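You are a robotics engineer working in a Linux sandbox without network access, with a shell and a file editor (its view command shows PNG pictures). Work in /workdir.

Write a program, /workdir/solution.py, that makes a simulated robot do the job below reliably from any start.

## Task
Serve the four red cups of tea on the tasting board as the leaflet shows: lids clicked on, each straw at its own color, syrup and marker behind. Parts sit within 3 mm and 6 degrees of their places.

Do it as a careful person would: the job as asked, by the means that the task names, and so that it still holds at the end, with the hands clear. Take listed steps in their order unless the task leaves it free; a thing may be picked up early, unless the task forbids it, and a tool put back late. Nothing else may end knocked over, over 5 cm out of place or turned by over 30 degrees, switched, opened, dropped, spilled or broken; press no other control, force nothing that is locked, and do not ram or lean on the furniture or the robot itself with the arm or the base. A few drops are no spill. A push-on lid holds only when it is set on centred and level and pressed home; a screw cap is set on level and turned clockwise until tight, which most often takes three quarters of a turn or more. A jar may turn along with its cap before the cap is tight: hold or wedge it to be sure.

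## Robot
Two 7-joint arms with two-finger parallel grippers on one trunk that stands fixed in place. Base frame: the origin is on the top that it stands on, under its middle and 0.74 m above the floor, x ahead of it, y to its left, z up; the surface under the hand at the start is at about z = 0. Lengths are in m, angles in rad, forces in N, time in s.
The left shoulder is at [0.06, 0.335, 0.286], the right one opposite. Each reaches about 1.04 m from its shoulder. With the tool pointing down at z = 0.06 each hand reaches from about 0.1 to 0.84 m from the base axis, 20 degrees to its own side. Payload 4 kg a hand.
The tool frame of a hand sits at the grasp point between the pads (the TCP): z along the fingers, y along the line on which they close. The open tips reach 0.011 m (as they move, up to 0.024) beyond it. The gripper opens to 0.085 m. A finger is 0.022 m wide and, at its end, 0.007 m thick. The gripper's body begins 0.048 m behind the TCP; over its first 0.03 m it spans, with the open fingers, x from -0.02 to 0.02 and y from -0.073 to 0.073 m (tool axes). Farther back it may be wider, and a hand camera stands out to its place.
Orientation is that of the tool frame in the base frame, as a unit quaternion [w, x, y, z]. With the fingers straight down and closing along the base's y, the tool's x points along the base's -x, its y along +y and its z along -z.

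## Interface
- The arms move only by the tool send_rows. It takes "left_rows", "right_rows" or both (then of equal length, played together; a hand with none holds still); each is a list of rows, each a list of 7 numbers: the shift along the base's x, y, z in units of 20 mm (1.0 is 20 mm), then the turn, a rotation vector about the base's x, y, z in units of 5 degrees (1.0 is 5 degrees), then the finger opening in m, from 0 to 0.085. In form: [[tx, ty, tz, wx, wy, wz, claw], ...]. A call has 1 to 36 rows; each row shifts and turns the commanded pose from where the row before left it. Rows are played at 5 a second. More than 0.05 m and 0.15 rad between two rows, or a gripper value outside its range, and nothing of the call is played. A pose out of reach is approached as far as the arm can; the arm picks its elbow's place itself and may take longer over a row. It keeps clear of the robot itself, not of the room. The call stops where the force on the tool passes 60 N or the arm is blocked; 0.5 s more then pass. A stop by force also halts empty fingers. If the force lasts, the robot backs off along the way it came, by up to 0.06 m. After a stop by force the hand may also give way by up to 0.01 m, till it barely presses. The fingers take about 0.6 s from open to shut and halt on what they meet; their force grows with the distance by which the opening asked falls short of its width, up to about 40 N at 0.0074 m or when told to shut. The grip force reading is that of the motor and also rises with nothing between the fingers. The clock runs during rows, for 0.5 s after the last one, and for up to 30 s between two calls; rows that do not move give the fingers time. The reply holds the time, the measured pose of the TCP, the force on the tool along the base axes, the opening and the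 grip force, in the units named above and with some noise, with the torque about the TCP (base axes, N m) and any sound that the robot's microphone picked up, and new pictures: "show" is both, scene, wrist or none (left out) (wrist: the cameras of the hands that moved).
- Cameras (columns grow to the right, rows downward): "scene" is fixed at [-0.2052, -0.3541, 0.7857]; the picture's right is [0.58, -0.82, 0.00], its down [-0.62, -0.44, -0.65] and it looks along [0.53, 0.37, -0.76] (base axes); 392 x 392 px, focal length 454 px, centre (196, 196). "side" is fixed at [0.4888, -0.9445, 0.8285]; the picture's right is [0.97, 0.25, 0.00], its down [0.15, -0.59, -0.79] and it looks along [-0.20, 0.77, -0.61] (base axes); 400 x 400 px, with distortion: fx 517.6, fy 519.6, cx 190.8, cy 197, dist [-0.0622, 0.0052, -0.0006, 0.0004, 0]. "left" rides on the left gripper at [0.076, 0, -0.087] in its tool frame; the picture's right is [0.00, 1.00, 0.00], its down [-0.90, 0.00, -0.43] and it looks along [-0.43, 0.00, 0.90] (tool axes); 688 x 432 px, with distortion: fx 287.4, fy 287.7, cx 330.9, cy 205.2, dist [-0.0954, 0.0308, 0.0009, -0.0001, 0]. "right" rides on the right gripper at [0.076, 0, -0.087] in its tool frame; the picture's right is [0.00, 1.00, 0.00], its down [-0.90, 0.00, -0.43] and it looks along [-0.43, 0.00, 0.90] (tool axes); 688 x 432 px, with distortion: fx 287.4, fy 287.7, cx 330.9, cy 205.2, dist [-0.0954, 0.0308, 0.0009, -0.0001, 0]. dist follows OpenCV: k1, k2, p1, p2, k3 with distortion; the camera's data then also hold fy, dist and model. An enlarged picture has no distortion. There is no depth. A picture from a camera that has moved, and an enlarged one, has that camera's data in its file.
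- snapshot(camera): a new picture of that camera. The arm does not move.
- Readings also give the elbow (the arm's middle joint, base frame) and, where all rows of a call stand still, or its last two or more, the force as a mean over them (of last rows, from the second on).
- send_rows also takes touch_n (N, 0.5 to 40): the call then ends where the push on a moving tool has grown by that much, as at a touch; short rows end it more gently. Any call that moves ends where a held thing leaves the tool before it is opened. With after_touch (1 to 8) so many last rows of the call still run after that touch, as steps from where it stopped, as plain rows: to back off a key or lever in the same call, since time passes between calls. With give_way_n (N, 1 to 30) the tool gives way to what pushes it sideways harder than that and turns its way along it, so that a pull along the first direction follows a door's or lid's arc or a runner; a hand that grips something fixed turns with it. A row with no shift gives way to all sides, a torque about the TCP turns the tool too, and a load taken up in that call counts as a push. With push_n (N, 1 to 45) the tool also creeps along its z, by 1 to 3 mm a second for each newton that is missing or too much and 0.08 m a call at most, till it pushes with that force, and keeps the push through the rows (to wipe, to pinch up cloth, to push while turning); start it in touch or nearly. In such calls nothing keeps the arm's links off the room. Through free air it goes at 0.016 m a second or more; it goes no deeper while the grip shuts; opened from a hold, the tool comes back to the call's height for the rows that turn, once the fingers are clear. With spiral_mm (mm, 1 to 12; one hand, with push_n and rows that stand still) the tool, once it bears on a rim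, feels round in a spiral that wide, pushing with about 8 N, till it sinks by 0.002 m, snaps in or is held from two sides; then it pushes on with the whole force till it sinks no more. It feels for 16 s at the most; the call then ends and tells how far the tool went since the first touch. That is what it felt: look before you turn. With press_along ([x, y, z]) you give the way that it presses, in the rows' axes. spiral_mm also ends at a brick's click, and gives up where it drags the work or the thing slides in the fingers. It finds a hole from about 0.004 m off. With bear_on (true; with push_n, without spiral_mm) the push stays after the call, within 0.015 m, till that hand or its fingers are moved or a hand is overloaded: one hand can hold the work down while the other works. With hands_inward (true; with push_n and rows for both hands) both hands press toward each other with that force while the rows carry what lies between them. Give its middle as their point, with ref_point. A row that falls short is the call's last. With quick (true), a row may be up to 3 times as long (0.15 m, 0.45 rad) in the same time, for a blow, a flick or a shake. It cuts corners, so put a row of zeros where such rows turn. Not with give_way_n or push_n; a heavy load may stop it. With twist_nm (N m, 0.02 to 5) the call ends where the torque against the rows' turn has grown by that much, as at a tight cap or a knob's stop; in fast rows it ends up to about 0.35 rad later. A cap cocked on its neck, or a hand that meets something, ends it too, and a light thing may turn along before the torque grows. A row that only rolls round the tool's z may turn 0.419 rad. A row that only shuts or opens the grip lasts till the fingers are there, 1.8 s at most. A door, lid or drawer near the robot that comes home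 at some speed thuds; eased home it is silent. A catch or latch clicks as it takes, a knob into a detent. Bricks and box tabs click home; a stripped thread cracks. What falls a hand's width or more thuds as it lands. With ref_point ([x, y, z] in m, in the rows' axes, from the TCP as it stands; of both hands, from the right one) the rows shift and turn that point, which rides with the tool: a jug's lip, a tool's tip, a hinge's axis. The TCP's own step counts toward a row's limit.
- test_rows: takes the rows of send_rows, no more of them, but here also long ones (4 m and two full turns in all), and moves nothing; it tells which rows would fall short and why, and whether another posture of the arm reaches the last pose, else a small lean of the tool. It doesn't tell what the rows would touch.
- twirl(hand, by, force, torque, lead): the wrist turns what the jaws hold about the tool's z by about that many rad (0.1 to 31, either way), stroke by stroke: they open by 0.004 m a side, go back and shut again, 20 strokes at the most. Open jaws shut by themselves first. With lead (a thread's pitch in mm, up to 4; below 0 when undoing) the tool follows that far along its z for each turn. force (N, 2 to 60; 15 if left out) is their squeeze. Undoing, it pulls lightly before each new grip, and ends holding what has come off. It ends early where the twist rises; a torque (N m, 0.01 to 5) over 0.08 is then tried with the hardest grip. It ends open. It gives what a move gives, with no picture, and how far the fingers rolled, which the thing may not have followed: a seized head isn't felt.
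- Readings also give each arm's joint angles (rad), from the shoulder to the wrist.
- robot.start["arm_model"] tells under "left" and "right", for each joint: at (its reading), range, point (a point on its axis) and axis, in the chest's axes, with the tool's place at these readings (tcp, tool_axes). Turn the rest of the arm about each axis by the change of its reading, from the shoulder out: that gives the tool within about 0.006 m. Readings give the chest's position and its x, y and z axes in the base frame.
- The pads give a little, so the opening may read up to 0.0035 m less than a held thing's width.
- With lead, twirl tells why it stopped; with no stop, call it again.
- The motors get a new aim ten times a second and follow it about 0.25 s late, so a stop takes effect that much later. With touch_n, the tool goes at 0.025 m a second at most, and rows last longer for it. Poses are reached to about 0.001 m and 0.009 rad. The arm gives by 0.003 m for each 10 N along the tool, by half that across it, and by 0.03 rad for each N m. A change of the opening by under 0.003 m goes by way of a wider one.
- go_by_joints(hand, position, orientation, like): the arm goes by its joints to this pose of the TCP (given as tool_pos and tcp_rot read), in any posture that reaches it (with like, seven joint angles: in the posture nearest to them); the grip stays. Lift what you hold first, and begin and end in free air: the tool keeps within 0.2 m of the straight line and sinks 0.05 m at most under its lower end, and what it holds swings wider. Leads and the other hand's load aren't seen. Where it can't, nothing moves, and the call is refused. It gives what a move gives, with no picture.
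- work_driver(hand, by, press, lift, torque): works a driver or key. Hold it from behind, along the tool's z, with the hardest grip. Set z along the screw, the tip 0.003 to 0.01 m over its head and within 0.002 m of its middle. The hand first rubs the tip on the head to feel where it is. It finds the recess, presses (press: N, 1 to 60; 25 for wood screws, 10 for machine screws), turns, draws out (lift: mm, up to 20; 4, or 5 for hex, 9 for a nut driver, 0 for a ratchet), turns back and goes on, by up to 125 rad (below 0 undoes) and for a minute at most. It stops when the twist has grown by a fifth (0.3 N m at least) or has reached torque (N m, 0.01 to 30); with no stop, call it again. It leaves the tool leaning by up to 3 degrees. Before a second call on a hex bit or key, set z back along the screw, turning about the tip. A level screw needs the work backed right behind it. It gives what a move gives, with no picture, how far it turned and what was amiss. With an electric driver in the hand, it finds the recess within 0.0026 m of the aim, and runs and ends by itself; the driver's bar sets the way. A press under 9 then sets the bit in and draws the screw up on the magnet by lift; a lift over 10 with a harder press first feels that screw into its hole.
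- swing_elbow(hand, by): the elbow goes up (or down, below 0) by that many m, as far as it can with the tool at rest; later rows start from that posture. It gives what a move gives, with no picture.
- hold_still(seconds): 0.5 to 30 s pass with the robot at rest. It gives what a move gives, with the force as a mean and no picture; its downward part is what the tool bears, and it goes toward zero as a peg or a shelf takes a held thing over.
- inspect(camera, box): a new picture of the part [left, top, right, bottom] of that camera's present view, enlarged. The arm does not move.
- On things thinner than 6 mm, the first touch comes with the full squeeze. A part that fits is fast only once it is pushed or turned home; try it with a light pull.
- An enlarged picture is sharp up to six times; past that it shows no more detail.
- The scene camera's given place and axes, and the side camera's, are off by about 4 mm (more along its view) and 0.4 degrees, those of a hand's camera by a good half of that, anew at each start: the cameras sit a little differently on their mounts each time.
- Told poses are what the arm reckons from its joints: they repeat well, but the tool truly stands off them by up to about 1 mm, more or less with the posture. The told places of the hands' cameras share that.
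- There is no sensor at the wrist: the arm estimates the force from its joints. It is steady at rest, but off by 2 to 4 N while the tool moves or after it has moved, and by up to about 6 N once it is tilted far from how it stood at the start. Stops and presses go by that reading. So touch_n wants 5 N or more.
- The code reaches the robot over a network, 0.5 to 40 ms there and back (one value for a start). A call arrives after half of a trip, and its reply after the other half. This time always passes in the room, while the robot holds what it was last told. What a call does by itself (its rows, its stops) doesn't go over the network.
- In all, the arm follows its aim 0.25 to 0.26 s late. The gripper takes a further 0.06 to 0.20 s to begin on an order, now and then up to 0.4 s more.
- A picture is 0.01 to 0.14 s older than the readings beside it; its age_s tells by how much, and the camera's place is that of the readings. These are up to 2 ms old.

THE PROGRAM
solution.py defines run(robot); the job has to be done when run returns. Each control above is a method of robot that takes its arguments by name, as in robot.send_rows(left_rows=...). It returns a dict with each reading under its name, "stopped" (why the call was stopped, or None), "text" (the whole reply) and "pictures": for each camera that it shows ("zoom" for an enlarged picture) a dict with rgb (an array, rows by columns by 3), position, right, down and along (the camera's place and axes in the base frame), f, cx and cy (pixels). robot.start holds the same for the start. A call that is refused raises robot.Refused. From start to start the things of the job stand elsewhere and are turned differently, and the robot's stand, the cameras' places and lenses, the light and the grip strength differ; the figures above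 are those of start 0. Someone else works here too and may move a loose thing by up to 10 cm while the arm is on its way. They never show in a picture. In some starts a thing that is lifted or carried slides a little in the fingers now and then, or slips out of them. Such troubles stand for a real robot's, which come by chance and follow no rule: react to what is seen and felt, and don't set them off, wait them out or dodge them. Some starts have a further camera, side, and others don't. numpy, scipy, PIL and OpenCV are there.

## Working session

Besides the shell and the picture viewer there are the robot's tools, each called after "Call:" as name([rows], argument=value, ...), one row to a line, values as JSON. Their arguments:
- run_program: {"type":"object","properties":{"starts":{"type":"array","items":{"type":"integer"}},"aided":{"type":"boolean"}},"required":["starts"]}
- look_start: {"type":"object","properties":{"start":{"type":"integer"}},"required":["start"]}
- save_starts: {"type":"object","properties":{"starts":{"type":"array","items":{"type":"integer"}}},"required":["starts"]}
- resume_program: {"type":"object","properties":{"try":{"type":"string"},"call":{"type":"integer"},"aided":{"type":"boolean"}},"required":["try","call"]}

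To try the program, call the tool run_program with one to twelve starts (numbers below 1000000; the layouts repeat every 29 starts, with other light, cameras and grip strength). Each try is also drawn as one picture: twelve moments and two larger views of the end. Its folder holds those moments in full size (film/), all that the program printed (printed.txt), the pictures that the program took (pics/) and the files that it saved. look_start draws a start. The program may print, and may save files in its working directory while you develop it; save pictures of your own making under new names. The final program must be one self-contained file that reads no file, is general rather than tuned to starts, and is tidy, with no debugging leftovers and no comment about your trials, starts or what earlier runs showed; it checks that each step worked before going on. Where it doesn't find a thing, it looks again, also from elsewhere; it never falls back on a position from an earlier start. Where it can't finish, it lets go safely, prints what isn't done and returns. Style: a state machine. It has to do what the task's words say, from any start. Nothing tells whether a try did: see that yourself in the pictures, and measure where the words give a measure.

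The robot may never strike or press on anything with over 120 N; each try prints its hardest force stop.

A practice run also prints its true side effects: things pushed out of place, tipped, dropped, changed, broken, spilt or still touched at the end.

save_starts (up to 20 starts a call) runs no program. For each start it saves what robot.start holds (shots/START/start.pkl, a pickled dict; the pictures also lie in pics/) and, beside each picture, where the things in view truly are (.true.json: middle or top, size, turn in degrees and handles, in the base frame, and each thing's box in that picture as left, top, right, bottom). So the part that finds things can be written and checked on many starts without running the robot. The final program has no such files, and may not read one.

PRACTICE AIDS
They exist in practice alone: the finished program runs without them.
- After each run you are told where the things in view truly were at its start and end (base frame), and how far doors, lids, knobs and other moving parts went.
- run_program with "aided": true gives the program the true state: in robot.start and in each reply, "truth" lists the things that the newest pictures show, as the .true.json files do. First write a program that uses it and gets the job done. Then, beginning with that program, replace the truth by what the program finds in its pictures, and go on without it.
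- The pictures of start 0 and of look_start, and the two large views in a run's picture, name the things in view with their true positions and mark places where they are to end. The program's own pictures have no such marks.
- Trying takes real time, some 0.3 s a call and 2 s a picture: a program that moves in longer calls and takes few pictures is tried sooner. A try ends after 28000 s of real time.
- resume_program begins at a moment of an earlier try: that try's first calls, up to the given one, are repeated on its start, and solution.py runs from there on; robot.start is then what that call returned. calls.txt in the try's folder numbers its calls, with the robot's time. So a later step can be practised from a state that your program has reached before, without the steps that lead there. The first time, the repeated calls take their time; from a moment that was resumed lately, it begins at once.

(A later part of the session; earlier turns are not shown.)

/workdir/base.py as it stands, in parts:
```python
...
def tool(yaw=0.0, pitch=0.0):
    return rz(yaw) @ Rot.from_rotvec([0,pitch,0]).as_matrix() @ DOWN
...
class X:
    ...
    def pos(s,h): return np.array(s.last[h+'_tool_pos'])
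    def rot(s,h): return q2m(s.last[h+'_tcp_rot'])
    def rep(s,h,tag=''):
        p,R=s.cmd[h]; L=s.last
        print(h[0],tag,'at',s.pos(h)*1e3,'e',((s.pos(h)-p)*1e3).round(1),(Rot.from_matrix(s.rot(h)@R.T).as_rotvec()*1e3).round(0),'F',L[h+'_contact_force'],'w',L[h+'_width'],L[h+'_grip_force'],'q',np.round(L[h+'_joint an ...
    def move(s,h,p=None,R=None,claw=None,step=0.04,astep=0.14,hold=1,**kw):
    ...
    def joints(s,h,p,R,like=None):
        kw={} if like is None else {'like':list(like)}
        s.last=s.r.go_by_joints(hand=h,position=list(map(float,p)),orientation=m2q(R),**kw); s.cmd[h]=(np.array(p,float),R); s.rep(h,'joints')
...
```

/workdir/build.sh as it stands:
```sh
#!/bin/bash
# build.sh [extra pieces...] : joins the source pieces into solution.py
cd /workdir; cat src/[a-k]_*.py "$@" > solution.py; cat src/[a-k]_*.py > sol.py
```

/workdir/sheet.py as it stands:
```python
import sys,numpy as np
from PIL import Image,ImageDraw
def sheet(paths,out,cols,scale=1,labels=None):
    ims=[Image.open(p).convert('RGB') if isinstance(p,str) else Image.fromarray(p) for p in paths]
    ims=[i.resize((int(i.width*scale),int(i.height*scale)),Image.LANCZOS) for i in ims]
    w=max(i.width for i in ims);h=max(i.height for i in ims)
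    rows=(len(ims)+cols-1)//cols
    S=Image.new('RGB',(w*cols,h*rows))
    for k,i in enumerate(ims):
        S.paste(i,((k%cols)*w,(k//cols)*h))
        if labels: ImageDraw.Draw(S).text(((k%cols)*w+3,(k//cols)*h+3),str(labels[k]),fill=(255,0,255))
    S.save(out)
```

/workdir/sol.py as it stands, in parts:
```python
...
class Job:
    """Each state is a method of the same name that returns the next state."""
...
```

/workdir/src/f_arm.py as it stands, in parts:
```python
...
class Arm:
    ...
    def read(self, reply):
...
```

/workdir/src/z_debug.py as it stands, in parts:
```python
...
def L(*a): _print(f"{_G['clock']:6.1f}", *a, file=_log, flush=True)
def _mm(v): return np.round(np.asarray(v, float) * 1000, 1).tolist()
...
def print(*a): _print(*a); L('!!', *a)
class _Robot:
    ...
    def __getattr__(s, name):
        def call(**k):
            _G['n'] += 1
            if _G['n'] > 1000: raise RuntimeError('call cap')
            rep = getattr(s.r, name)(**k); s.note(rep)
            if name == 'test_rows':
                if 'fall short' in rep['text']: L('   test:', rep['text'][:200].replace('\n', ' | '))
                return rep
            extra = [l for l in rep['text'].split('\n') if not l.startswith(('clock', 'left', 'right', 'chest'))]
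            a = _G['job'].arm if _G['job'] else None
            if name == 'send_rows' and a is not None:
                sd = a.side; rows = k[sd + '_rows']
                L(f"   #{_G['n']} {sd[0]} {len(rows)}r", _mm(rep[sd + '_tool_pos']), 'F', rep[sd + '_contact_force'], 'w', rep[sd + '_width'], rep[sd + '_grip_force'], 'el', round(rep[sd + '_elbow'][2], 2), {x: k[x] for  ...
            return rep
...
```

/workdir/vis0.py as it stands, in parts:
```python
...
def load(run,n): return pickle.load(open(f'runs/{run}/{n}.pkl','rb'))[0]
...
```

View /workdir/runs/016_start0/film.png

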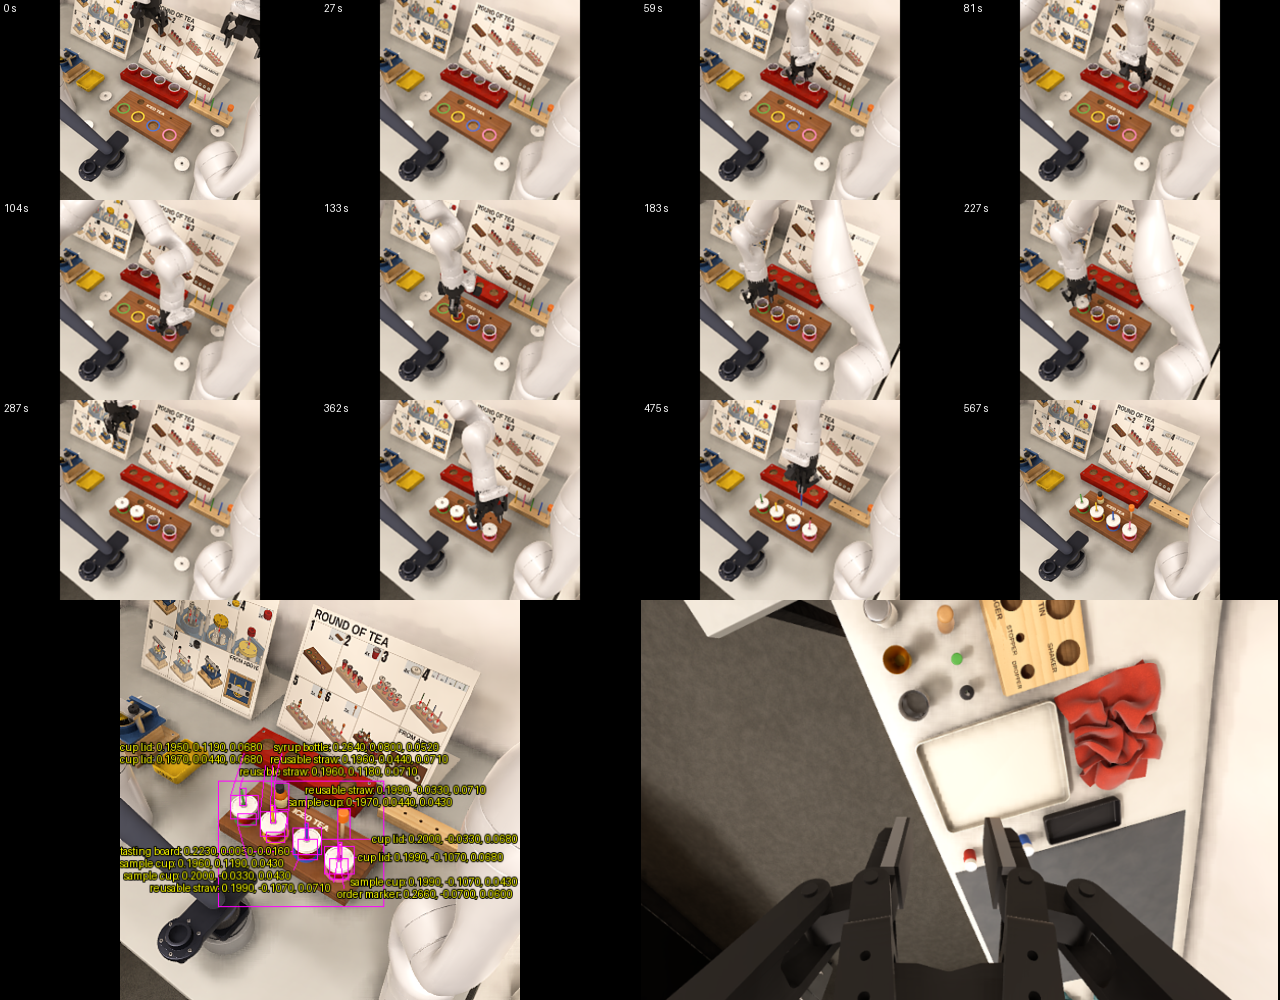

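```bash
cd /workdir && python3 - <<'E'
import pickle
for s in (0,1,2):
    d=pickle.load(open(f'shots/{s}/start.pkl','rb'))
    for side in ('left','right'):
        m=d['arm_model'][side]
        if s==0: print(side,{k:m[k] for k in m})
        print(s,side,d[side+'_joint angles'],d[side+'_tool_pos'])
E
python3 - <<'E'
s=open('/workdir/src/z_debug.py').read()
s=s.replace("""'el', round(rep[sd + '_elbow'][2], 2), {""","""'el', round(rep[sd + '_elbow'][2], 2), np.round(rep[sd + '_joint angles'], 2).tolist() if len(rows) > 9 else '', {""")
s=s.replace("""                if 'fall short' in rep['text']: L('   test:', rep['text'][:200].replace('\\n', ' | '))
""","""                if 'fall short' in rep['text'] and _G.get('lt') != _G['clock']: _G['lt'] = _G['clock']; L('   test:', rep['text'][:200].replace('\\n', ' | '))
""")
s=s.replace("""            return rep
        return call""","""            elif name in ('swing_elbow', 'go_by_joints'):
                sd = k['hand']; L(f"   #{_G['n']} {name}", k.get('by', ''), _mm(rep[sd + '_tool_pos']), 'el', rep[sd + '_elbow'], np.round(rep[sd + '_joint angles'], 2).tolist(), ' | '.join(extra)[:200])
            return rep
        return call""")
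open('/workdir/src/z_debug.py','w').write(s)
E
grep -n -E "#.* [0-9][0-9]r|^ *[0-9.]+ [A-Z]+" runs/016_start1/log.txt | head -60 | tr -d ',' | cut -c1-120; grep -n "swing_elbow\|joints(" exp*.py src/x_gather.py | head
```

```text
left {'at': [0.05952, 0.34837, -0.53896, 1.61216, 0.18675, 1.23028, 2.50542], 'range': [[-3.05433, 3.05433], [-2.19911, 2.19911], [-3.05433, 3.05433], [0.03491, 2.53073], [-3.05433, 3.05433], [-2.04204, 2.04204], [-3.05433, 3.05433]], 'point': [[0.06, 0.33, -0.1283], [0.0603, 0.3354, 0.0], [0.1324, 0.3375, 0.1978], [0.2007, 0.3279, 0.3966], [0.3557, 0.2061, 0.3286], [0.4361, 0.1467, 0.2935], [0.4363, 0.1463, 0.126]], 'axis': [[0.0, 0.0, -1.0], [0.0596, 0.9982, 0.0], [0.3408, -0.0203, 0.9399], [0.5327, 0.828, -0.1752], [0.7599, -0.5591, -0.3316], [0.5926, 0.8055, -0.0001], [0.0019, -0.0015, -1.0]], 'slides': [False, False, False, False, False, False, False], 'tcp': [0.4366, 0.1461, -0.016], 'tool_axes': [[-1.0, -0.0019, -0.0019], [-0.0019, 1.0, -0.0015], [0.0019, -0.0015, -1.0]]}
0 left [0.059, 0.349, -0.539, 1.613, 0.187, 1.23, 2.506] [0.4365, 0.1463, 0.2698]
right {'at': [-0.65764, 0.32446, -1.28805, 1.57219, 0.31381, 1.47899, 2.49704], 'range': [[-3.05433, 3.05433], [-2.19911, 2.19911], [-3.05433, 3.05433], [0.03491, 2.53073], [-3.05433, 3.05433], [-2.04204, 2.04204], [-3.05433, 3.05433]], 'point': [[0.06, -0.33, -0.1283], [0.0567, -0.3343, 0.0], [0.1059, -0.3803, 0.1994], [0.1555, -0.4163, 0.4008], [0.3179, -0.2866, 0.3839], [0.4021, -0.2231, 0.3744], [0.4023, -0.223, 0.2069]], 'axis': [[0.0, 0.0, 1.0], [0.6113, 0.7914, 0.0], [-0.2523, 0.1949, -0.9478], [-0.5498, 0.7772, 0.3061], [-0.7959, -0.5986, 0.0902], [-0.6012, 0.7991, -0.0014], [-0.002, 0.0002, 1.0]], 'slides': [False, False, False, False, False, False, False], 'tcp': [0.4026, -0.223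, 0.0649], 'tool_axes': [[-1.0, -0.0003, -0.002], [-0.0003, 1.0, -0.0002], [0.002, -0.0002, -1.0]]}
0 right [-0.658, 0.325, -1.288, 1.573, 0.314, 1.478, 2.498] [0.4028, -0.2227, 0.3506]
1 left [-0.148, 0.375, -0.763, 1.707, 0.278, 1.171, 2.452] [0.4274, 0.1698, 0.249]
1 right [-0.555, 0.586, -1.211, 1.559, 0.557, 1.384, 2.436] [0.4812, -0.2528, 0.2754]
2 left [0.37, 0.653, -0.375, 0.913, 0.225, 1.609, 2.475] [0.5414, 0.0447, 0.3256]
2 right [0.77, 0.304, 1.346, 1.574, -0.297, 1.497, -2.553] [0.427, -0.4141, 0.3517]
1:   0.0 SURVEY
2:   5.6    #2 l 25r [222.9 656.3 399.8] F [0.6 1.5 -0.5] w 0.0853 0.0 el 0.7  
3:   8.3    #4 r 11r [325.9 -150.2 344.8] F [-0.3 0.8 0.1] w 0.0853 0.1 el 0.66  
6:  16.8    #13 r 17r [166.9 -69.3 205.0] F [0.3 3.2 -0.6] w 0.0853 0.0 el 0.7  
7:  19.6    #16 r 11r [121.9 -81.6 223.2] F [-0.1 0.6 0.0] w 0.0853 0.1 el 0.63  
8:  27.9    #19 r 36r [220.2 -655.4 400.9] F [-0.1 -0.8 -1.2] w 0.0853 0.1 el 0.7  
9:  33.2    #21 l 24r [248.8 196.5 343.6] F [-0.4 2.1 -1.0] w 0.0853 0.0 el 0.7  
11:  39.5    #27 l 17r [167.0 64.6 204.4] F [1.2 0.9 -0.5] w 0.0853 0.0 el 0.7  
12:  42.3    #30 l 11r [123.5 75.2 222.9] F [0.6 1.9 -0.4] w 0.0853 0.0 el 0.67  
29:  42.3 CHOOSE
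30:  42.3 APPROACH the cup at pink left cost 0.2 yaw 1.05 pitch 0.0 [382.8 -7.1 27.3]
31:  52.8    #33 l 13r [382.8 -6.8 120.7] F [-1.6 2.0 0.2] w 0.0623 0.0 el 0.61  
33:  52.8 GRASP
41:  60.2 CARRY
42:  64.0    #42 l 16r [235.9 -115.5 110.7] F [-0.5 1.5 -1.7] w 0.0473 9.6 el 0.62  
43:  64.0 AIM
47:  64.0 INSERT
51:  69.5 RELEASE
56:  72.9 CHOOSE
57:  72.9 APPROACH the cup at blue left cost 0.2 yaw 1.05 pitch 0.0 [383.3 66.8 27.3]
58:  77.8    #53 l 13r [383.5 66.4 120.3] F [0.0 1.4 0.0] w 0.0623 0.0 el 0.63  
60:  77.8 GRASP
70:  86.6 CARRY
71:  89.8    #64 l 13r [157.3 12.3 110.8] F [0.4 0.3 -0.8] w 0.0473 9.3 el 0.64  
72:  89.8 AIM
76:  89.8 INSERT
80:  95.4 RELEASE
85:  99.0 CHOOSE
86:  99.0 APPROACH the cup at yellow left cost 0.5 yaw 1.05 pitch 0.0 [384.3 141.6 26.8]
87: 103.2    #75 l 12r [384.5 141.8 120.2] F [-1.9 -0.2 0.2] w 0.0621 0.1 el 0.64  
89: 103.2 GRASP
96: 109.3 CARRY
97: 112.3    #83 l 12r [190.8 81.0 111.2] F [1.2 0.9 -0.3] w 0.0467 9.2 el 0.67  
98: 112.3 AIM
102: 112.3 INSERT
106: 118.0 RELEASE
111: 121.4 CHOOSE
128: 121.4 RECOVER
130: 123.3 SEARCH
132: 128.2    #111 l 16r [443.6 235.4 203.2] F [-0.7 -0.6 -1.6] w 0.0847 0.1 el 0.65  
137: 128.2 CHOOSE
150: 128.2 RECOVER
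152: 130.2 SEARCH
159: 132.5 CHOOSE
172: 132.5 RECOVER
174: 134.7 SEARCH
181: 137.0 CHOOSE
194: 137.0 RECOVER
196: 139.1 SEARCH
203: 141.4 CHOOSE
216: 141.4 RECOVER
218: 143.8 SEARCH
225: 146.1 CHOOSE
238: 146.1 RECOVER
240: 148.3 SEARCH
247: 150.6 CHOOSE
260: 150.6 RECOVER
262: 152.9 SEARCH
269: 155.2 CHOOSE
282: 155.2 RECOVER
exp3.py:22:    x.joints(h,[0.38,0.2,0.25],tool(-1.5),[0.4,0.3,0,1.6,0,1.2,-2])
exp4.py:4:    x.joints('left',[0.33,0.27,0.3],tool(-np.pi/2,-1.126),[-0.6,0.3,0,1.6,0,1.8,-2])
```

```bash
cd /workdir && cat > /tmp/x.py <<'E'

_travel = Job.travel
def _tr(self, goals):
    goals = list(itertools.islice(goals, 6))
    try: return _travel(self, goals)
    except Setback:
        L('SWING', self.arm.report.split('joint angles')[1 if self.arm.side == 'left' else 2][:60])
        self.arm.read(self.robot.swing_elbow(hand=self.arm.side, by=0.3))
        try: _travel(self, goals); L('worked')
        except Setback: L('still no way')
        raise RuntimeError('end')
Job.travel = _tr
E
./build.sh src/z_debug.py /tmp/x.py
```

```text
(no output)
```

Call:
run_program(starts=[1,2], aided=true)

```text
start 1: the program ran to its end; ended at 133 s after 131 calls; force stops 0; side effects: none; picture: runs/017_start1/film.png
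truly, at the start (base frame, m): tasting board middle [0.193, -0.001, 0.016], turned -83.0 degrees; sample cup middle [0.385, 0.218, 0.049], turned -90.0 degrees; reusable straw middle [0.395, -0.18, 0.055], turned -90.0 degrees; sample cup middle [0.385, 0.143, 0.049], turned -90.0 degrees; reusable straw middle [0.395, -0.108, 0.055], turned -90.0 degrees; sample cup middle [0.385, 0.068, 0.049], turned -90.0 degrees; reusable straw middle [0.395, -0.216, 0.055], turned -90.0 degrees; sample cup middle [0.385, -0.007, 0.049], turned -89.0 degrees; reusable straw middle [0.395, -0.144, 0.055], turned -90.0 degrees; syrup bottle middle [0.194, -0.302, 0.038], turned -90.0 degrees; order marker middle [0.395, -0.252, 0.057], turned -90.0 degrees; cup lid middle [0.185, -0.214, 0.007], turned -99.0 degrees; cup lid middle [0.117, 0.232, 0.007], turned -122.0 degrees; cup lid middle [0.267, -0.245, 0.007], turned 102.0 degrees; cup lid middle [0.261, 0.225, 0.007], turned -73.0 degrees; leaflet middle [0.55, 0.036, 0.133], turned -97.0 degrees
truly, at the end (base frame, m): tasting board middle [0.193, -0.001, 0.016], turned -83.0 degrees; sample cup middle [0.385, 0.218, 0.049], turned -90.0 degrees; reusable straw middle [0.395, -0.18, 0.055], turned -90.0 degrees; sample cup middle [0.164, 0.034, 0.043], turned -94.0 degrees; reusable straw middle [0.395, -0.108, 0.055], turned -90.0 degrees; sample cup middle [0.172, -0.041, 0.043], turned -49.0 degrees; reusable straw middle [0.395, -0.216, 0.055], turned -90.0 degrees; sample cup middle [0.182, -0.117, 0.043], turned -153.0 degrees; reusable straw middle [0.395, -0.144, 0.055], turned -90.0 degrees; cup lid middle [0.117, 0.232, 0.007], turned -122.0 degrees; cup lid middle [0.267, -0.245, 0.007], turned 102.0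 degrees; cup lid middle [0.261, 0.225, 0.007], turned -73.0 degrees; scrap tray middle [0.245, 0.365, 0.013], turned -90.0 degrees; mixing tin middle [0.175, -0.62, 0.033], turned -90.0 degrees; leaflet middle [0.55, 0.036, 0.133], turned -97.0 degrees; pourer middle [0.26, -0.631, 0.029], turned -90.0 degrees
line 1677, in run
    try: job.run()
         ~~~~~~~^^
  File "solution.py", line 1316, in run
    state = getattr(self, state.name.lower())()
  File "solution.py", line 1667, in g
    r = f(self)
  File "solution.py", line 1413, in choose
    self.use(self.plan.arm)
    ~~~~~~~~^^^^^^^^^^^^^^^
  File "solution.py", line 1354, in use
    self.rest(self.planner.other(arm))
    ~~~~~~~~~^^^^^^^^^^^^^^^^^^^^^^^^^
  File "solution.py", line 1350, in rest
    self.travel([arm.rest])
    ~~~~~~~~~~~^^^^^^^^^^^^
  File "solution.py", line 1691, in _tr
    raise RuntimeError('end')
RuntimeError: end

calls 131 views 24 clock 132.7 cpu 14 setbacks 0

start 2: the program ran to its end; ended at 236 s after 315 calls; force stops 0; side effects: none; picture: runs/017_start2/film.png
truly, at the start (base frame, m): tasting board middle [0.29, -0.049, 0.016], turned -93.0 degrees; sample cup middle [0.435, 0.168, 0.049], turned -90.0 degrees; reusable straw middle [0.445, -0.23, 0.055], turned -90.0 degrees; sample cup middle [0.435, 0.093, 0.049], turned -90.0 degrees; reusable straw middle [0.445, -0.158, 0.055], turned -90.0 degrees; sample cup middle [0.435, 0.018, 0.049], turned -90.0 degrees; reusable straw middle [0.445, -0.266, 0.055], turned -90.0 degrees; sample cup middle [0.435, -0.057, 0.049], turned -90.0 degrees; reusable straw middle [0.445, -0.194, 0.055], turned -90.0 degrees; syrup bottle middle [0.203, -0.334, 0.038], turned -135.0 degrees; order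 marker middle [0.445, -0.302, 0.057], turned -90.0 degrees; cup lid middle [0.245, -0.264, 0.007], turned -94.0 degrees; cup lid middle [0.102, 0.076, 0.007], turned 121.0 degrees; cup lid middle [0.346, -0.306, 0.007], turned -94.0 degrees; cup lid middle [0.274, 0.197, 0.007], turned -126.0 degrees; leaflet middle [0.618, -0.017, 0.133], turned -89.0 degrees
truly, at the end (base frame, m): tasting board middle [0.29, -0.049, 0.016], turned -93.0 degrees; sample cup middle [0.269, 0.065, 0.043], turned -13.0 degrees; reusable straw middle [0.445, -0.23, 0.055], turned -90.0 degrees; sample cup middle [0.267, -0.011, 0.043], turned -151.0 degrees; reusable straw middle [0.445, -0.158, 0.055], turned -90.0 degrees; sample cup middle [0.263, -0.085, 0.043], turned -105.0 degrees; reusable straw middle [0.445, -0.266, 0.055], turned -90.0 degrees; sample cup middle [0.259, -0.16, 0.043], turned -45.0 degrees; reusable straw middle [0.445, -0.194, 0.055], turned -90.0 degrees; syrup bottle middle [0.203, -0.334, 0.038], turned -135.0 degrees; order marker middle [0.445, -0.302, 0.057], turned -90.0 degrees; cup lid middle [0.259, -0.16, 0.068], turned -109.0 degrees; cup lid middle [0.102, 0.076, 0.007], turned 121.0 degrees; cup lid middle [0.346, -0.306, 0.007], turned -94.0 degrees; cup lid middle [0.274, 0.197, 0.007], turned -126.0 degrees; thumb knob middle [0.285, 0.531, 0.123], turned -90.0 degrees
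y there

During handling of the above exception, another exception occurred:

Traceback (most recent call last):
  File "solution.py", line 1677, in run
    try: job.run()
         ~~~~~~~^^
  File "solution.py", line 1316, in run
    state = getattr(self, state.name.lower())()
  File "solution.py", line 1667, in g
    r = f(self)
  File "solution.py", line 1438, in approach
    self.plan = self.plan._replace(yaw=hovers[self.travel(hovers)])
                                              ~~~~~~~~~~~^^^^^^^^
  File "solution.py", line 1691, in _tr
    raise RuntimeError('end')
RuntimeError: end

calls 315 views 34 clock 230.3 cpu 27 setbacks 0
```

```bash
cd /workdir && for s in 1 2; do grep -E "#.* [0-9][0-9]r|SWING|swing|worked|still|test|APPROACH" runs/017_start$s/log.txt | grep -v touch_n | tr -d ',' | sed -E 's/ F \[[^]]*\] w [0-9.]+ [0-9.]+//; s/  */ /g' | cut -c1-150; echo; done
```

```text
 5.6 #2 l 25r [222.2 656.5 400.2] el 0.7 [-1.1 0.12 0.02 1.43 -0.0 1.59 2.36] 
 8.4 #4 r 11r [326.1 -150.1 344.3] el 0.66 [-0.35 0.48 -1.27 1.51 0.22 1.67 2.22] 
 16.8 #13 r 17r [166.5 -68.6 204.8] el 0.7 [-0.25 -0.18 -1.05 2.35 -0.56 0.73 1.15] 
 19.6 #16 r 11r [121.7 -81.5 222.7] el 0.63 [-0.58 -0.61 -1.24 2.15 -0.61 1.28 0.35] 
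 27.9 #19 r 36r [220.2 -655.5 400.1] el 0.7 [-1.03 0.11 0.1 1.44 -0.01 1.59 2.36] 
 33.3 #21 l 24r [249.3 196.3 343.4] el 0.7 [-0.39 -0.11 -0.79 1.82 -0.13 1.54 2.76] 
 39.6 #27 l 17r [168.0 63.5 204.6] el 0.7 [0.09 -0.09 -0.83 2.34 -0.41 0.66 0.94] 
 42.4 #30 l 11r [124.1 74.9 222.9] el 0.68 [-0.51 -0.34 -1.45 2.13 -0.39 1.1 0.0] 
 42.4 APPROACH the cup at pink left cost 0.2 yaw 1.05 pitch 0.0 [382.5 -7.1 28.0]
 52.5 #33 l 13r [382.0 -6.3 121.8] el 0.61 [-1.93 -0.68 -2.42 1.7 -0.53 0.97 1.8] 
 66.0 #44 l 16r [236.2 -116.1 110.4] el 0.61 [-1.67 -0.67 -2.64 1.66 -0.38 0.92 2.33] 
 77.9 APPROACH the cup at blue left cost 0.2 yaw 1.05 pitch 0.0 [382.4 67.2 28.0]
 82.8 #58 l 13r [382.1 67.4 121.6] el 0.63 [-1.95 -0.62 -2.31 1.87 -0.57 0.92 2.01] 
 93.2 #67 l 13r [157.7 11.8 110.5] el 0.63 [-1.15 -0.59 -2.05 2.14 -0.72 0.85 0.87] 
 104.8 APPROACH the cup at yellow left cost 0.5 yaw 1.05 pitch 0.0 [383.7 142.2 26.6]
 108.8 #80 l 12r [383.0 142.1 119.7] el 0.64 [-2.07 -0.55 -2.28 2.0 -0.57 0.84 2.2] 
 120.4 #90 l 12r [190.8 80.1 111.7] el 0.67 [-1.4 -0.42 -2.21 2.29 -0.54 0.67 1.68] 
 130.1 test: left hand would fall short: row 11 (row 11: joint 1 at its end (1 is at the shoulder); short by 0.043 m and 0.035 rad; another posture of
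 130.1 SWING : [-1.311 -0.487 -2.255 2.201 -0.585 0.707 1.559]
 132.7 #116 swing_elbow 0.3 [164.9 33.4 104.6] el [0.0391 0.1621 0.671] [-1.54 -0.4 -2.58 2.21 -0.36 0.62 1.32] 
 132.7 test: left hand would fall short: row 11 (row 11: joint 1 at its end (1 is at the shoulder); short by 0.043 m and 0.035 rad; another posture of
 132.7 still no way

 4.4 #2 l 19r [381.1 417.4 400.3] el 0.71 [-0.35 0.04 -0.08 1.52 -0.0 1.58 2.49] 
 8.5 #3 l 18r [224.5 655.3 400.2] el 0.7 [-0.8 0.12 0.36 1.44 -0.04 1.6 2.4] 
 14.3 #5 r 26r [377.0 -266.2 348.8] el 0.7 [1.18 -0.17 0.83 1.84 0.16 1.27 -0.26] 
 19.8 #6 r 25r [326.5 -150.3 346.4] el 0.61 [2.67 -0.7 1.46 1.55 0.42 1.77 1.92] 
 27.9 #15 r 17r [263.2 -114.5 204.5] el 0.69 [2.16 -0.29 1.4 2.31 0.1 0.68 0.77] 
 31.7 #18 r 16r [218.8 -127.3 223.6] el 0.71 [1.59 -0.04 0.68 2.18 0.03 0.99 -0.78] 
 39.7 #21 r 35r [226.3 -655.2 398.7] el 0.61 [1.08 -0.72 1.21 1.46 0.71 1.89 1.53] 
 44.7 #23 l 21r [345.7 152.5 342.9] el 0.7 [0.12 0.18 -0.45 1.57 0.0 1.53 2.58] 
 50.6 #29 l 15r [263.4 20.0 204.4] el 0.7 [0.59 0.15 -0.25 2.12 -0.27 0.66 0.93] 
 54.4 #32 l 16r [218.4 33.6 223.0] el 0.7 [1.12 0.17 0.05 1.97 -0.01 1.0 -0.92] 
 54.4 APPROACH the cup at yellow left cost 0.2 yaw 1.05 pitch 0.0 [433.9 91.5 26.7]
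 65.8 #35 l 18r [434.0 91.1 120.7] el 0.64 [0.4 0.56 -0.24 1.79 0.18 0.82 1.36] 
 81.8 #48 l 20r [320.1 -10.3 110.0] el 0.64 [0.57 0.6 -0.51 1.84 0.39 0.81 1.86] 
 91.5 APPROACH the cup at blue left cost 0.2 yaw 1.05 pitch 0.0 [433.8 16.9 27.0]
 96.4 #60 l 13r [434.3 17.3 120.1] el 0.63 [0.54 0.64 -0.24 1.63 0.18 0.9 1.25] 
 107.3 #70 l 11r [300.7 -47.2 141.6] el 0.65 [0.78 0.54 -0.33 1.74 0.22 0.89 1.16] 
 119.9 APPROACH the cup at pink left cost 0.2 yaw 0.0 pitch 0.0 [433.7 -57.3 27.0]
 123.8 #84 l 11r [433.9 -57.4 120.3] el 0.59 [0.51 0.78 -0.52 1.42 0.41 1.04 2.03] 
 137.2 #96 l 15r [297.1 -121.8 140.9] el 0.62 [0.9 0.66 -0.31 1.52 0.23 1.0 1.08] 
 147.1 APPROACH the cup at green left cost 0.2 yaw 0.26 pitch 0.0 [434.2 166.2 26.5]
 151.6 #107 l 16r [434.1 166.2 120.1] el 0.65 [0.06 0.54 -0.49 1.9 0.35 0.79 2.13] 
 163.1 #116 l 19r [269.9 118.3 111.6] el 0.68 [0.64 0.32 -0.19 2.25 0.12 0.58 0.66] 
 174.1 APPROACH the lid at pink left cost 0.1 yaw 1.05 pitch 0.0 [244.3 -263.1 0.7]
 179.6 #129 l 16r [244.1 -263.4 58.6] el 0.52 [1.16 0.99 -0.25 1.1 0.24 1.08 0.68] 
 191.5 #140 l 13r [298.1 -122.0 115.7] el 0.61 [0.86 0.7 -0.36 1.55 0.29 0.94 1.03] 
 216.4 #161 l 25r [390.0 294.0 300.4] el 0.7 [0.02 0.08 -0.1 1.8 0.01 1.26 1.73] 
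 221.9 #162 l 25r [225.0 656.0 400.5] el 0.7 [-0.68 0.12 0.5 1.44 -0.06 1.6 2.42] 
 221.9 APPROACH the lid at green right cost 0.5 yaw 4.19 pitch 0.0 [273.7 195.8 0.5]
 221.9 test: right hand would fall short: row 9 10 11 (row 9: joint 1 at its end (1 is at the shoulder); short by 0.084 m and 0.0 rad; another posture
 221.9 SWING : [1.079 -0.719 1.211 1.463 0.707 1.887 1.534]
 230.3 #239 swing_elbow 0.3 [226.5 -655.0 398.9] el [0.0459 -0.3959 0.7009] [1.14 -0.17 2.11 1.46 0.15 1.59 2.23] 
 230.3 test: right hand would fall short: row 9 10 11 (row 9: joint 1 at its end (1 is at the shoulder); short by 0.084 m and 0.0 rad; another posture
 230.3 still no way
```

```bash
cd /workdir && cat base.py > solution.py && cat >> solution.py <<'E'
def run(robot):
    x=X(robot)
    h='left' if abs(x.last['left_joint angles'][2])>2 else 'right'; sg=1 if h=='left' else -1
    x.rep(h,'start')
    p=x.pos(h); p[2]=max(p[2],0.33); x.move(h,p)
    R=x.rot(h); yaw=np.arctan2(R[1,1],R[0,1])-np.pi/2
    def like(p,yaw):
        b=np.arctan2(p[1]-sg*0.335,p[0]-0.06); tw=(sg*(yaw-b))%(2*np.pi)
        return [-sg*b,0.4,0,1.5,0,1.2,np.pi-tw]
    for P,Y in (([0.257,sg*0.723,0.33],sg*1.9),(p,yaw),([0.257,sg*0.723,0.33],sg*1.9)):
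        try:
            x.joints(h,P,tool(Y),like(P,Y)); print(x.last['text'][-400:],file=x.log)
        except robot.Refused as e: print('refused',P,e,file=x.log,flush=True)
E
sed -n 104,118p runs/017_start1/calls.txt; sed -n 20,23p runs/017_start2/calls.txt
```

```text
104 130.8 s test_rows
105 130.9 s test_rows
106 130.9 s test_rows
107 131.0 s test_rows
108 131.0 s test_rows
109 131.0 s test_rows
110 131.1 s test_rows
111 131.1 s test_rows
112 131.2 s test_rows
113 131.2 s test_rows
114 131.2 s test_rows
115 131.3 s test_rows
116 132.7 s swing_elbow
117 132.7 s test_rows
118 132.8 s test_rows
20 32.2 s test_rows
21 39.7 s send_rows
22 39.8 s test_rows
23 44.7 s send_rows
```

Call:
resume_program(try="017_start1", call=103)

```text
start 1: the program ran to its end; ended at 150 s after 4 calls; force stops 0; side effects: none; picture: runs/018_start1/film.png
truly, at the start (base frame, m): tasting board middle [0.193, -0.001, 0.016], turned -83.0 degrees; sample cup middle [0.385, 0.218, 0.049], turned -90.0 degrees; reusable straw middle [0.395, -0.18, 0.055], turned -90.0 degrees; sample cup middle [0.385, 0.143, 0.049], turned -90.0 degrees; reusable straw middle [0.395, -0.108, 0.055], turned -90.0 degrees; sample cup middle [0.385, 0.068, 0.049], turned -90.0 degrees; reusable straw middle [0.395, -0.216, 0.055], turned -90.0 degrees; sample cup middle [0.385, -0.007, 0.049], turned -89.0 degrees; reusable straw middle [0.395, -0.144, 0.055], turned -90.0 degrees; syrup bottle middle [0.194, -0.302, 0.038], turned -90.0 degrees; order marker middle [0.395, -0.252, 0.057], turned -90.0 degrees; cup lid middle [0.185, -0.214, 0.007], turned -99.0 degrees; cup lid middle [0.117, 0.232, 0.007], turned -122.0 degrees; cup lid middle [0.267, -0.245, 0.007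], turned 102.0 degrees; cup lid middle [0.261, 0.225, 0.007], turned -73.0 degrees; leaflet middle [0.55, 0.036, 0.133], turned -97.0 degrees
truly, at the end (base frame, m): tasting board middle [0.193, -0.001, 0.016], turned -83.0 degrees; sample cup middle [0.385, 0.218, 0.049], turned -90.0 degrees; reusable straw middle [0.395, -0.18, 0.055], turned -90.0 degrees; sample cup middle [0.164, 0.034, 0.043], turned -94.0 degrees; reusable straw middle [0.395, -0.108, 0.055], turned -90.0 degrees; sample cup middle [0.172, -0.041, 0.043], turned -49.0 degrees; reusable straw middle [0.395, -0.216, 0.055], turned -90.0 degrees; sample cup middle [0.182, -0.117, 0.043], turned -153.0 degrees; reusable straw middle [0.395, -0.144, 0.055], turned -90.0 degrees; cup lid middle [0.117, 0.232, 0.007], turned -122.0 degrees; cup lid middle [0.267, -0.245, 0.007], turned 102.0 degrees; cup lid middle [0.261, 0.225, 0.007], turned -73.0 degrees; thumb knob middle [0.235, 0.581, 0.123], turned -90.0 degrees; bearing bridge middle [0.235, 0.525, 0.112], turned -90.0 degrees; rotor disc middle [0.235, 0.525, 0.093], turned -90.0 degrees; thumb knob middle [0.235, 0.469, 0.123], turned -90.0 degrees
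```

Call:
resume_program(try="017_start2", call=18)

```text
start 2: the program ran to its end; ended at 62 s after 4 calls; force stops 0; side effects: none; picture: runs/019_start2/film.png
truly, at the start (base frame, m): tasting board middle [0.29, -0.049, 0.016], turned -93.0 degrees; sample cup middle [0.435, 0.168, 0.049], turned -90.0 degrees; reusable straw middle [0.445, -0.23, 0.055], turned -90.0 degrees; sample cup middle [0.435, 0.093, 0.049], turned -90.0 degrees; reusable straw middle [0.445, -0.158, 0.055], turned -90.0 degrees; sample cup middle [0.435, 0.018, 0.049], turned -90.0 degrees; reusable straw middle [0.445, -0.266, 0.055], turned -90.0 degrees; sample cup middle [0.435, -0.057, 0.049], turned -90.0 degrees; reusable straw middle [0.445, -0.194, 0.055], turned -90.0 degrees; syrup bottle middle [0.203, -0.334, 0.038], turned -135.0 degrees; order marker middle [0.445, -0.302, 0.057], turned -90.0 degrees; cup lid middle [0.245, -0.264, 0.007], turned -94.0 degrees; cup lid middle [0.102, 0.076, 0.007], turned 121.0 degrees; cup lid middle [0.346, -0.306, 0.007], turned -94.0 degrees; cup lid middle [0.274, 0.197, 0.007], turned -126.0 degrees; leaflet middle [0.618, -0.017, 0.133], turned -89.0 degrees
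truly, at the end (base frame, m): tasting board middle [0.29, -0.049, 0.016], turned -93.0 degrees; sample cup middle [0.435, 0.168, 0.049], turned -90.0 degrees; reusable straw middle [0.445, -0.23, 0.055], turned -90.0 degrees; sample cup middle [0.435, 0.093, 0.049], turned -90.0 degrees; reusable straw middle [0.445, -0.158, 0.055], turned -90.0 degrees; sample cup middle [0.435, 0.018, 0.049], turned -90.0 degrees; reusable straw middle [0.445, -0.266, 0.055], turned -90.0 degrees; sample cup middle [0.435, -0.057, 0.049], turned -90.0 degrees; reusable straw middle [0.445, -0.194, 0.055], turned -90.0 degrees; syrup bottle middle [0.203, -0.334, 0.038], turned -135.0 degrees; order marker middle [0.445, -0.302, 0.057], turned -90.0 degrees; cup lid middle [0.245, -0.264, 0.007], turned -94.0 degrees; cup lid middle [0.102, 0.076, 0.007], turned 121.0 degrees; cup lid middle [0.346, -0.306, 0.007], turned -94.0 degrees; cup lid middle [0.274, 0.197, 0.007], turned -126.0 degrees; mixing tin middle [0.225, -0.67, 0.033], turned -90.0 degrees
```

```bash
cd /workdir && cat runs/018_start1/log.txt runs/019_start2/log.txt | sed 's/  */ /g' | grep -v "^right_\|^left_\|^chest" | cut -c1-260
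```

```text
l start at [164.8 33.3 104.3] e [0. 0. 0.] [0. 0. 0.] F [0.3, 0.5, -1.4] w 0.0621 0.0 q [-1.31 -0.49 -2.26 2.2 -0.58 0.71 1.56] t 130.8 ['left hand would fall short: row 12 (row 12: joint 1 at its end (1 is at the shoulder); short by 0.043 m and 0.035 rad; ano
l at [164.6 33. 330.5] e [-0.2 -0.3 0.5] [-2. -1. -1.] F [-0.4, 1.8, -1.4] w 0.0621 0.0 q [-0.87 -0.09 -1.95 1.74 -0.08 1.37 1.03] t 132.7 []
l joints at [257.1 722.6 329.7] e [ 0.1 -0.4 -0.3] [-5. 3. 2.] F [0.1, 0.1, -0.7] w 0.0621 0.0 q [-1.18 0.32 -0.1 1.4 0.03 1.43 2.32] t 138.3 []
2203, -0.6549, 0.4001]
l joints at [164.4 33.2 330. ] e [-0.4 -0.1 0. ] [ 3. -1. 4.] F [0.5, 1.0, -0.8] w 0.0621 0.1 q [ 0.82 0.04 -0.42 1.75 0.02 1.36 0.85] t 144.5 []
pos: [0.2202, -0.6549, 0.4001]
l joints at [257. 723.3 329.8] e [ 0. 0.3 -0.2] [ 4. -5. -3.] F [0.6, 1.1, 0.4] w 0.0621 0.1 q [-1.13 0.31 -0.03 1.41 0.01 1.41 2.35] t 150.2 []
203, -0.6549, 0.4001]
r start at [ 218.5 -127.3 223.7] e [0. 0. 0.] [0. 0. 0.] F [0.8, 0.1, -0.2] w 0.0853 0.0 q [ 1.59 -0.04 0.68 2.18 0.03 0.99 -0.78] t 31.7 []
r at [ 218.6 -128.3 329.6] e [ 0.1 -1. -0.4] [ 0. -2. 2.] F [0.8, -1.0, 0.3] w 0.0853 0.2 q [ 1.66 -0.18 0.63 1.92 0.1 1.37 -0.91] t 33.0 []
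r joints at [ 257. -722.6 329.9] e [ 0. 0.4 -0.1] [ 3. 2. -6.] F [0.5, -1.8, -0.3] w 0.0853 0.2 q [-1.13 0.31 -0.04 1.4 0.01 1.43 2.33] t 43.0 []
ool_pos: [0.257, -0.7226, 0.3299]
r joints at [ 218.5 -127.5 329.8] e [ 0. -0.2 -0.2] [-2. -2. -0.] F [1.8, 1.5, -0.6] w 0.0853 0.1 q [ 0.84 -0.12 -0.06 1.9 -0. 1.36 -0.75] t 52.6 []
: [0.2185, -0.1275, 0.3298]
r joints at [ 256.8 -722.6 330.1] e [-0.2 0.4 0.1] [ 4. -2. 3.] F [0.3, 1.3, 0.4] w 0.0853 0.1 q [-1.14 0.31 -0.04 1.41 0.01 1.42 2.35] t 62.2 []
_pos: [0.2568, -0.7226, 0.3301]
```

View /workdir/runs/018_start1/film.png

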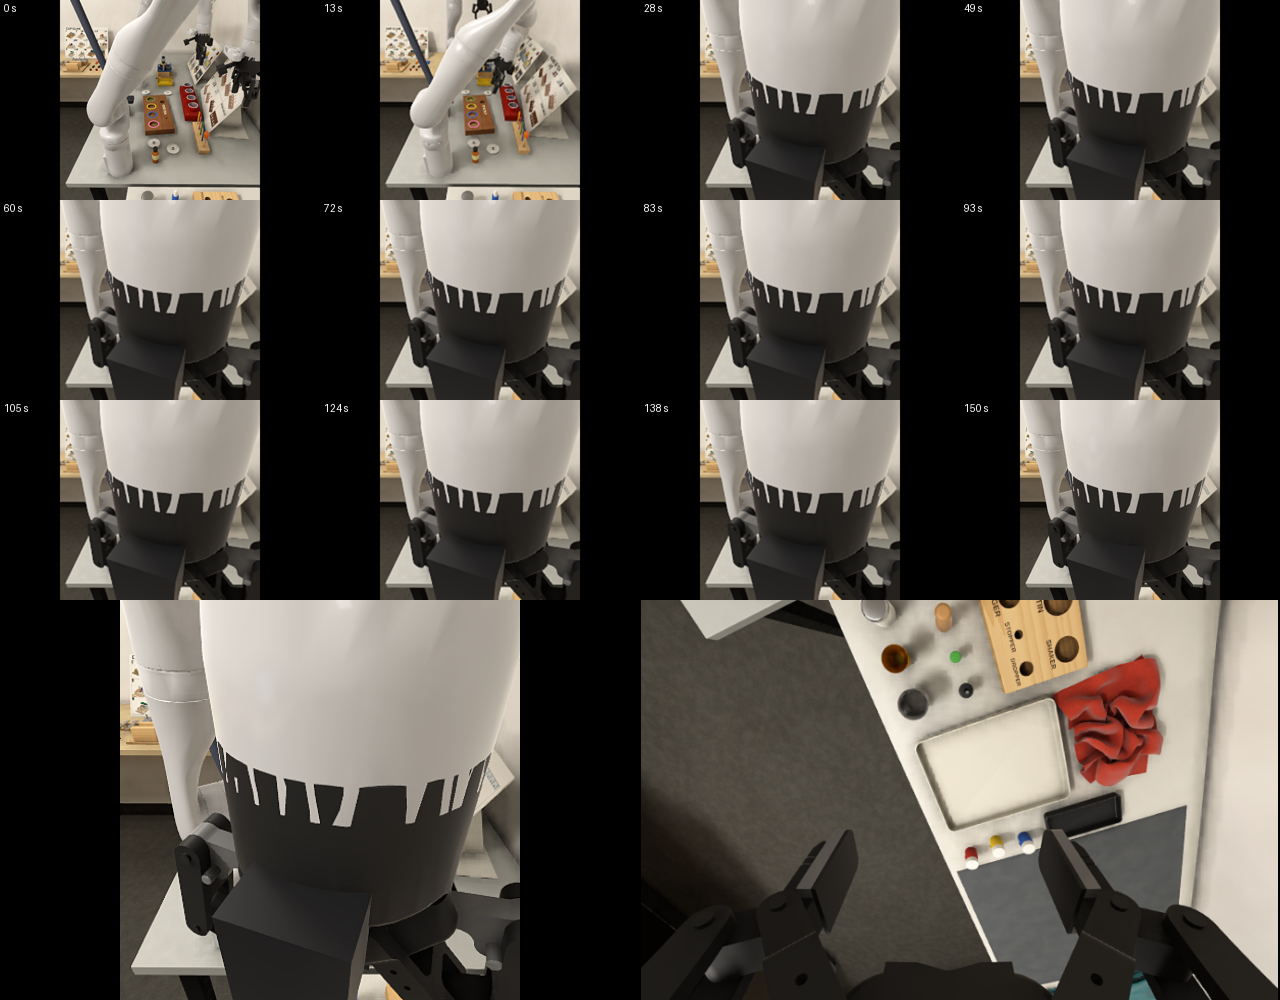

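```bash
cd /workdir && python3 - <<'E'
import pickle, numpy as np
for s in range(29):
    d=pickle.load(open(f'shots/{s}/start.pkl','rb'))
    print(s,*[f"{c} {np.round(d['pictures'][c]['position'],2).tolist()}" for c in ('scene','side') if c in d['pictures']], 'ch',d['chest position'][2], 'L',np.round(d['left_tool_pos'],2).tolist(),'R',np.round(d['right_tool_pos'],2).tolist())
E
```

```text
0 scene [-0.21, -0.35, 0.79] side [0.49, -0.94, 0.83] ch 0.2857 L [0.44, 0.15, 0.27] R [0.4, -0.22, 0.35]
1 scene [0.21, -0.75, 0.58] side [-0.34, -0.58, 1.06] ch 0.2857 L [0.43, 0.17, 0.25] R [0.48, -0.25, 0.28]
2 scene [-0.16, 0.31, 0.82] side [-0.24, -1.29, 1.13] ch 0.286 L [0.54, 0.04, 0.33] R [0.43, -0.41, 0.35]
3 scene [-0.02, 0.35, 0.81] side [0.43, 0.88, 0.85] ch 0.2856 L [0.54, 0.09, 0.3] R [0.45, -0.3, 0.29]
4 scene [-0.16, -0.4, 0.8] side [0.47, 0.61, 0.69] ch 0.2858 L [0.45, 0.11, 0.25] R [0.47, -0.27, 0.31]
5 scene [-0.19, -1.13, 1.07] side [-0.19, 0.47, 1.07] ch 0.2859 L [0.37, -0.04, 0.35] R [0.46, -0.6, 0.28]
6 scene [-0.31, 0.37, 1.1] side [-0.48, -0.94, 1.37] ch 0.2857 L [0.54, 0.04, 0.33] R [0.43, -0.47, 0.27]
7 scene [0.48, -0.98, 0.86] side [-0.37, -1.09, 1.2] ch 0.2859 L [0.44, 0.14, 0.28] R [0.38, -0.26, 0.34]
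8 scene [-0.13, 0.47, 0.77] side [0.43, -0.68, 0.58] ch 0.2859 L [0.49, 0.24, 0.33] R [0.43, -0.16, 0.32]
9 scene [0.44, -0.69, 0.6] side [-0.39, -1.29, 0.97] ch 0.2859 L [0.42, 0.18, 0.25] R [0.43, -0.17, 0.34]
10 scene [-0.04, 0.39, 0.82] side [0.3, -0.69, 0.69] ch 0.2858 L [0.43, 0.16, 0.29] R [0.46, -0.29, 0.32]
11 scene [-0.03, 0.33, 0.8] side [0.46, 0.78, 0.91] ch 0.2858 L [0.54, -0.01, 0.32] R [0.42, -0.46, 0.26]
12 scene [0.38, 0.62, 0.61] side [-0.2, -0.44, 0.73] ch 0.286 L [0.42, 0.18, 0.3] R [0.44, -0.15, 0.3]
13 scene [0.47, 0.64, 0.67] side [-0.28, -0.43, 0.72] ch 0.286 L [0.44, 0.15, 0.29] R [0.42, -0.2, 0.33]
14 scene [0.32, 0.58, 0.77] side [-0.02, -0.01, 0.99] ch 0.2857 L [0.44, 0.13, 0.32] R [0.48, -0.25, 0.25]
15 scene [-0.25, 0.36, 0.81] side [-0.64, 0.7, 1.35] ch 0.2857 L [0.44, 0.12, 0.27] R [0.47, -0.28, 0.27]
16 scene [-0.14, -0.42, 0.86] side [-0.44, -0.74, 1.47] ch 0.2857 L [0.44, 0.13, 0.26] R [0.46, -0.29, 0.35]
17 scene [0.35, -0.6, 0.74] side [-0.01, 0.41, 0.79] ch 0.2858 L [0.43, 0.16, 0.34] R [0.49, -0.23, 0.28]
18 scene [-0.13, 0.36, 0.85] side [-0.34, -0.47, 1.13] ch 0.2859 L [0.43, 0.15, 0.35] R [0.48, -0.26, 0.25]
19 scene [0.4, -1.0, 0.78] side [0.1, 0.7, 0.6] ch 0.2859 L [0.44, 0.12, 0.29] R [0.48, -0.26, 0.29]
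20 scene [0.42, 0.94, 0.82] side [0.09, -0.68, 0.63] ch 0.2859 L [0.43, 0.16, 0.35] R [0.42, -0.18, 0.35]
21 scene [-0.17, 0.38, 0.79] side [0.62, 0.34, 0.8] ch 0.2857 L [0.43, 0.15, 0.3] R [0.48, -0.26, 0.25]
22 scene [-0.07, -0.91, 0.88] side [-0.13, 0.47, 1.11] ch 0.2858 L [0.54, -0.06, 0.29] R [0.42, -0.47, 0.26]
23 scene [0.5, -0.72, 0.6] side [-0.29, -1.34, 0.97] ch 0.2856 L [0.36, 0.1, 0.34] R [0.37, -0.27, 0.34]
24 scene [0.62, 0.78, 0.98] side [-0.01, -0.06, 1.04] ch 0.2859 L [0.45, 0.11, 0.31] R [0.48, -0.25, 0.31]
25 scene [0.37, 0.62, 0.65] side [-0.05, -0.07, 0.96] ch 0.2857 L [0.54, 0.07, 0.28] R [0.46, -0.29, 0.32]
26 scene [0.15, -0.69, 0.78] side [-0.18, 0.44, 0.78] ch 0.2858 L [0.44, 0.14, 0.29] R [0.48, -0.37, 0.32]
27 scene [0.3, 0.66, 0.75] side [-0.35, 0.77, 0.97] ch 0.2858 L [0.42, 0.2, 0.32] R [0.49, -0.25, 0.33]
28 scene [0.38, -0.68, 0.67] side [-0.01, 0.02, 0.96] ch 0.2858 L [0.43, 0.17, 0.28] R [0.46, -0.28, 0.34]
```

```bash
cd /workdir && python3 - <<'E'
import pickle, numpy as np, cv2
from sheet import sheet
ims=[];names=[]
for s in range(29):
    d=pickle.load(open(f'shots/{s}/start.pkl','rb'))['pictures']
    for a,b in (('scene','side'),('side','scene')):
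        if a in d and b in d:
            p=d[a]; v=np.array(d[b]['position'])-p['position']; c=np.array([v@p['right'],v@p['down'],v@p['along']])
            u=p['cx']+p['f']*c[0]/c[2], p['cy']+p['f']*c[1]/c[2]
            h,w=p['rgb'].shape[:2]
            if c[2]>0 and 5<u[0]<w-5 and 5<u[1]<h-5:
                im=p['rgb'].copy(); cv2.circle(im,(int(u[0]),int(u[1])),25,(255,0,255),1); ims.append(cv2.resize(im,(400,400))); names.append(f'{s}{a}')
print(names)
if ims: sheet(ims[:4],'a.png',4,0.8,names)
E
```

```text
['15side', '16side']
```

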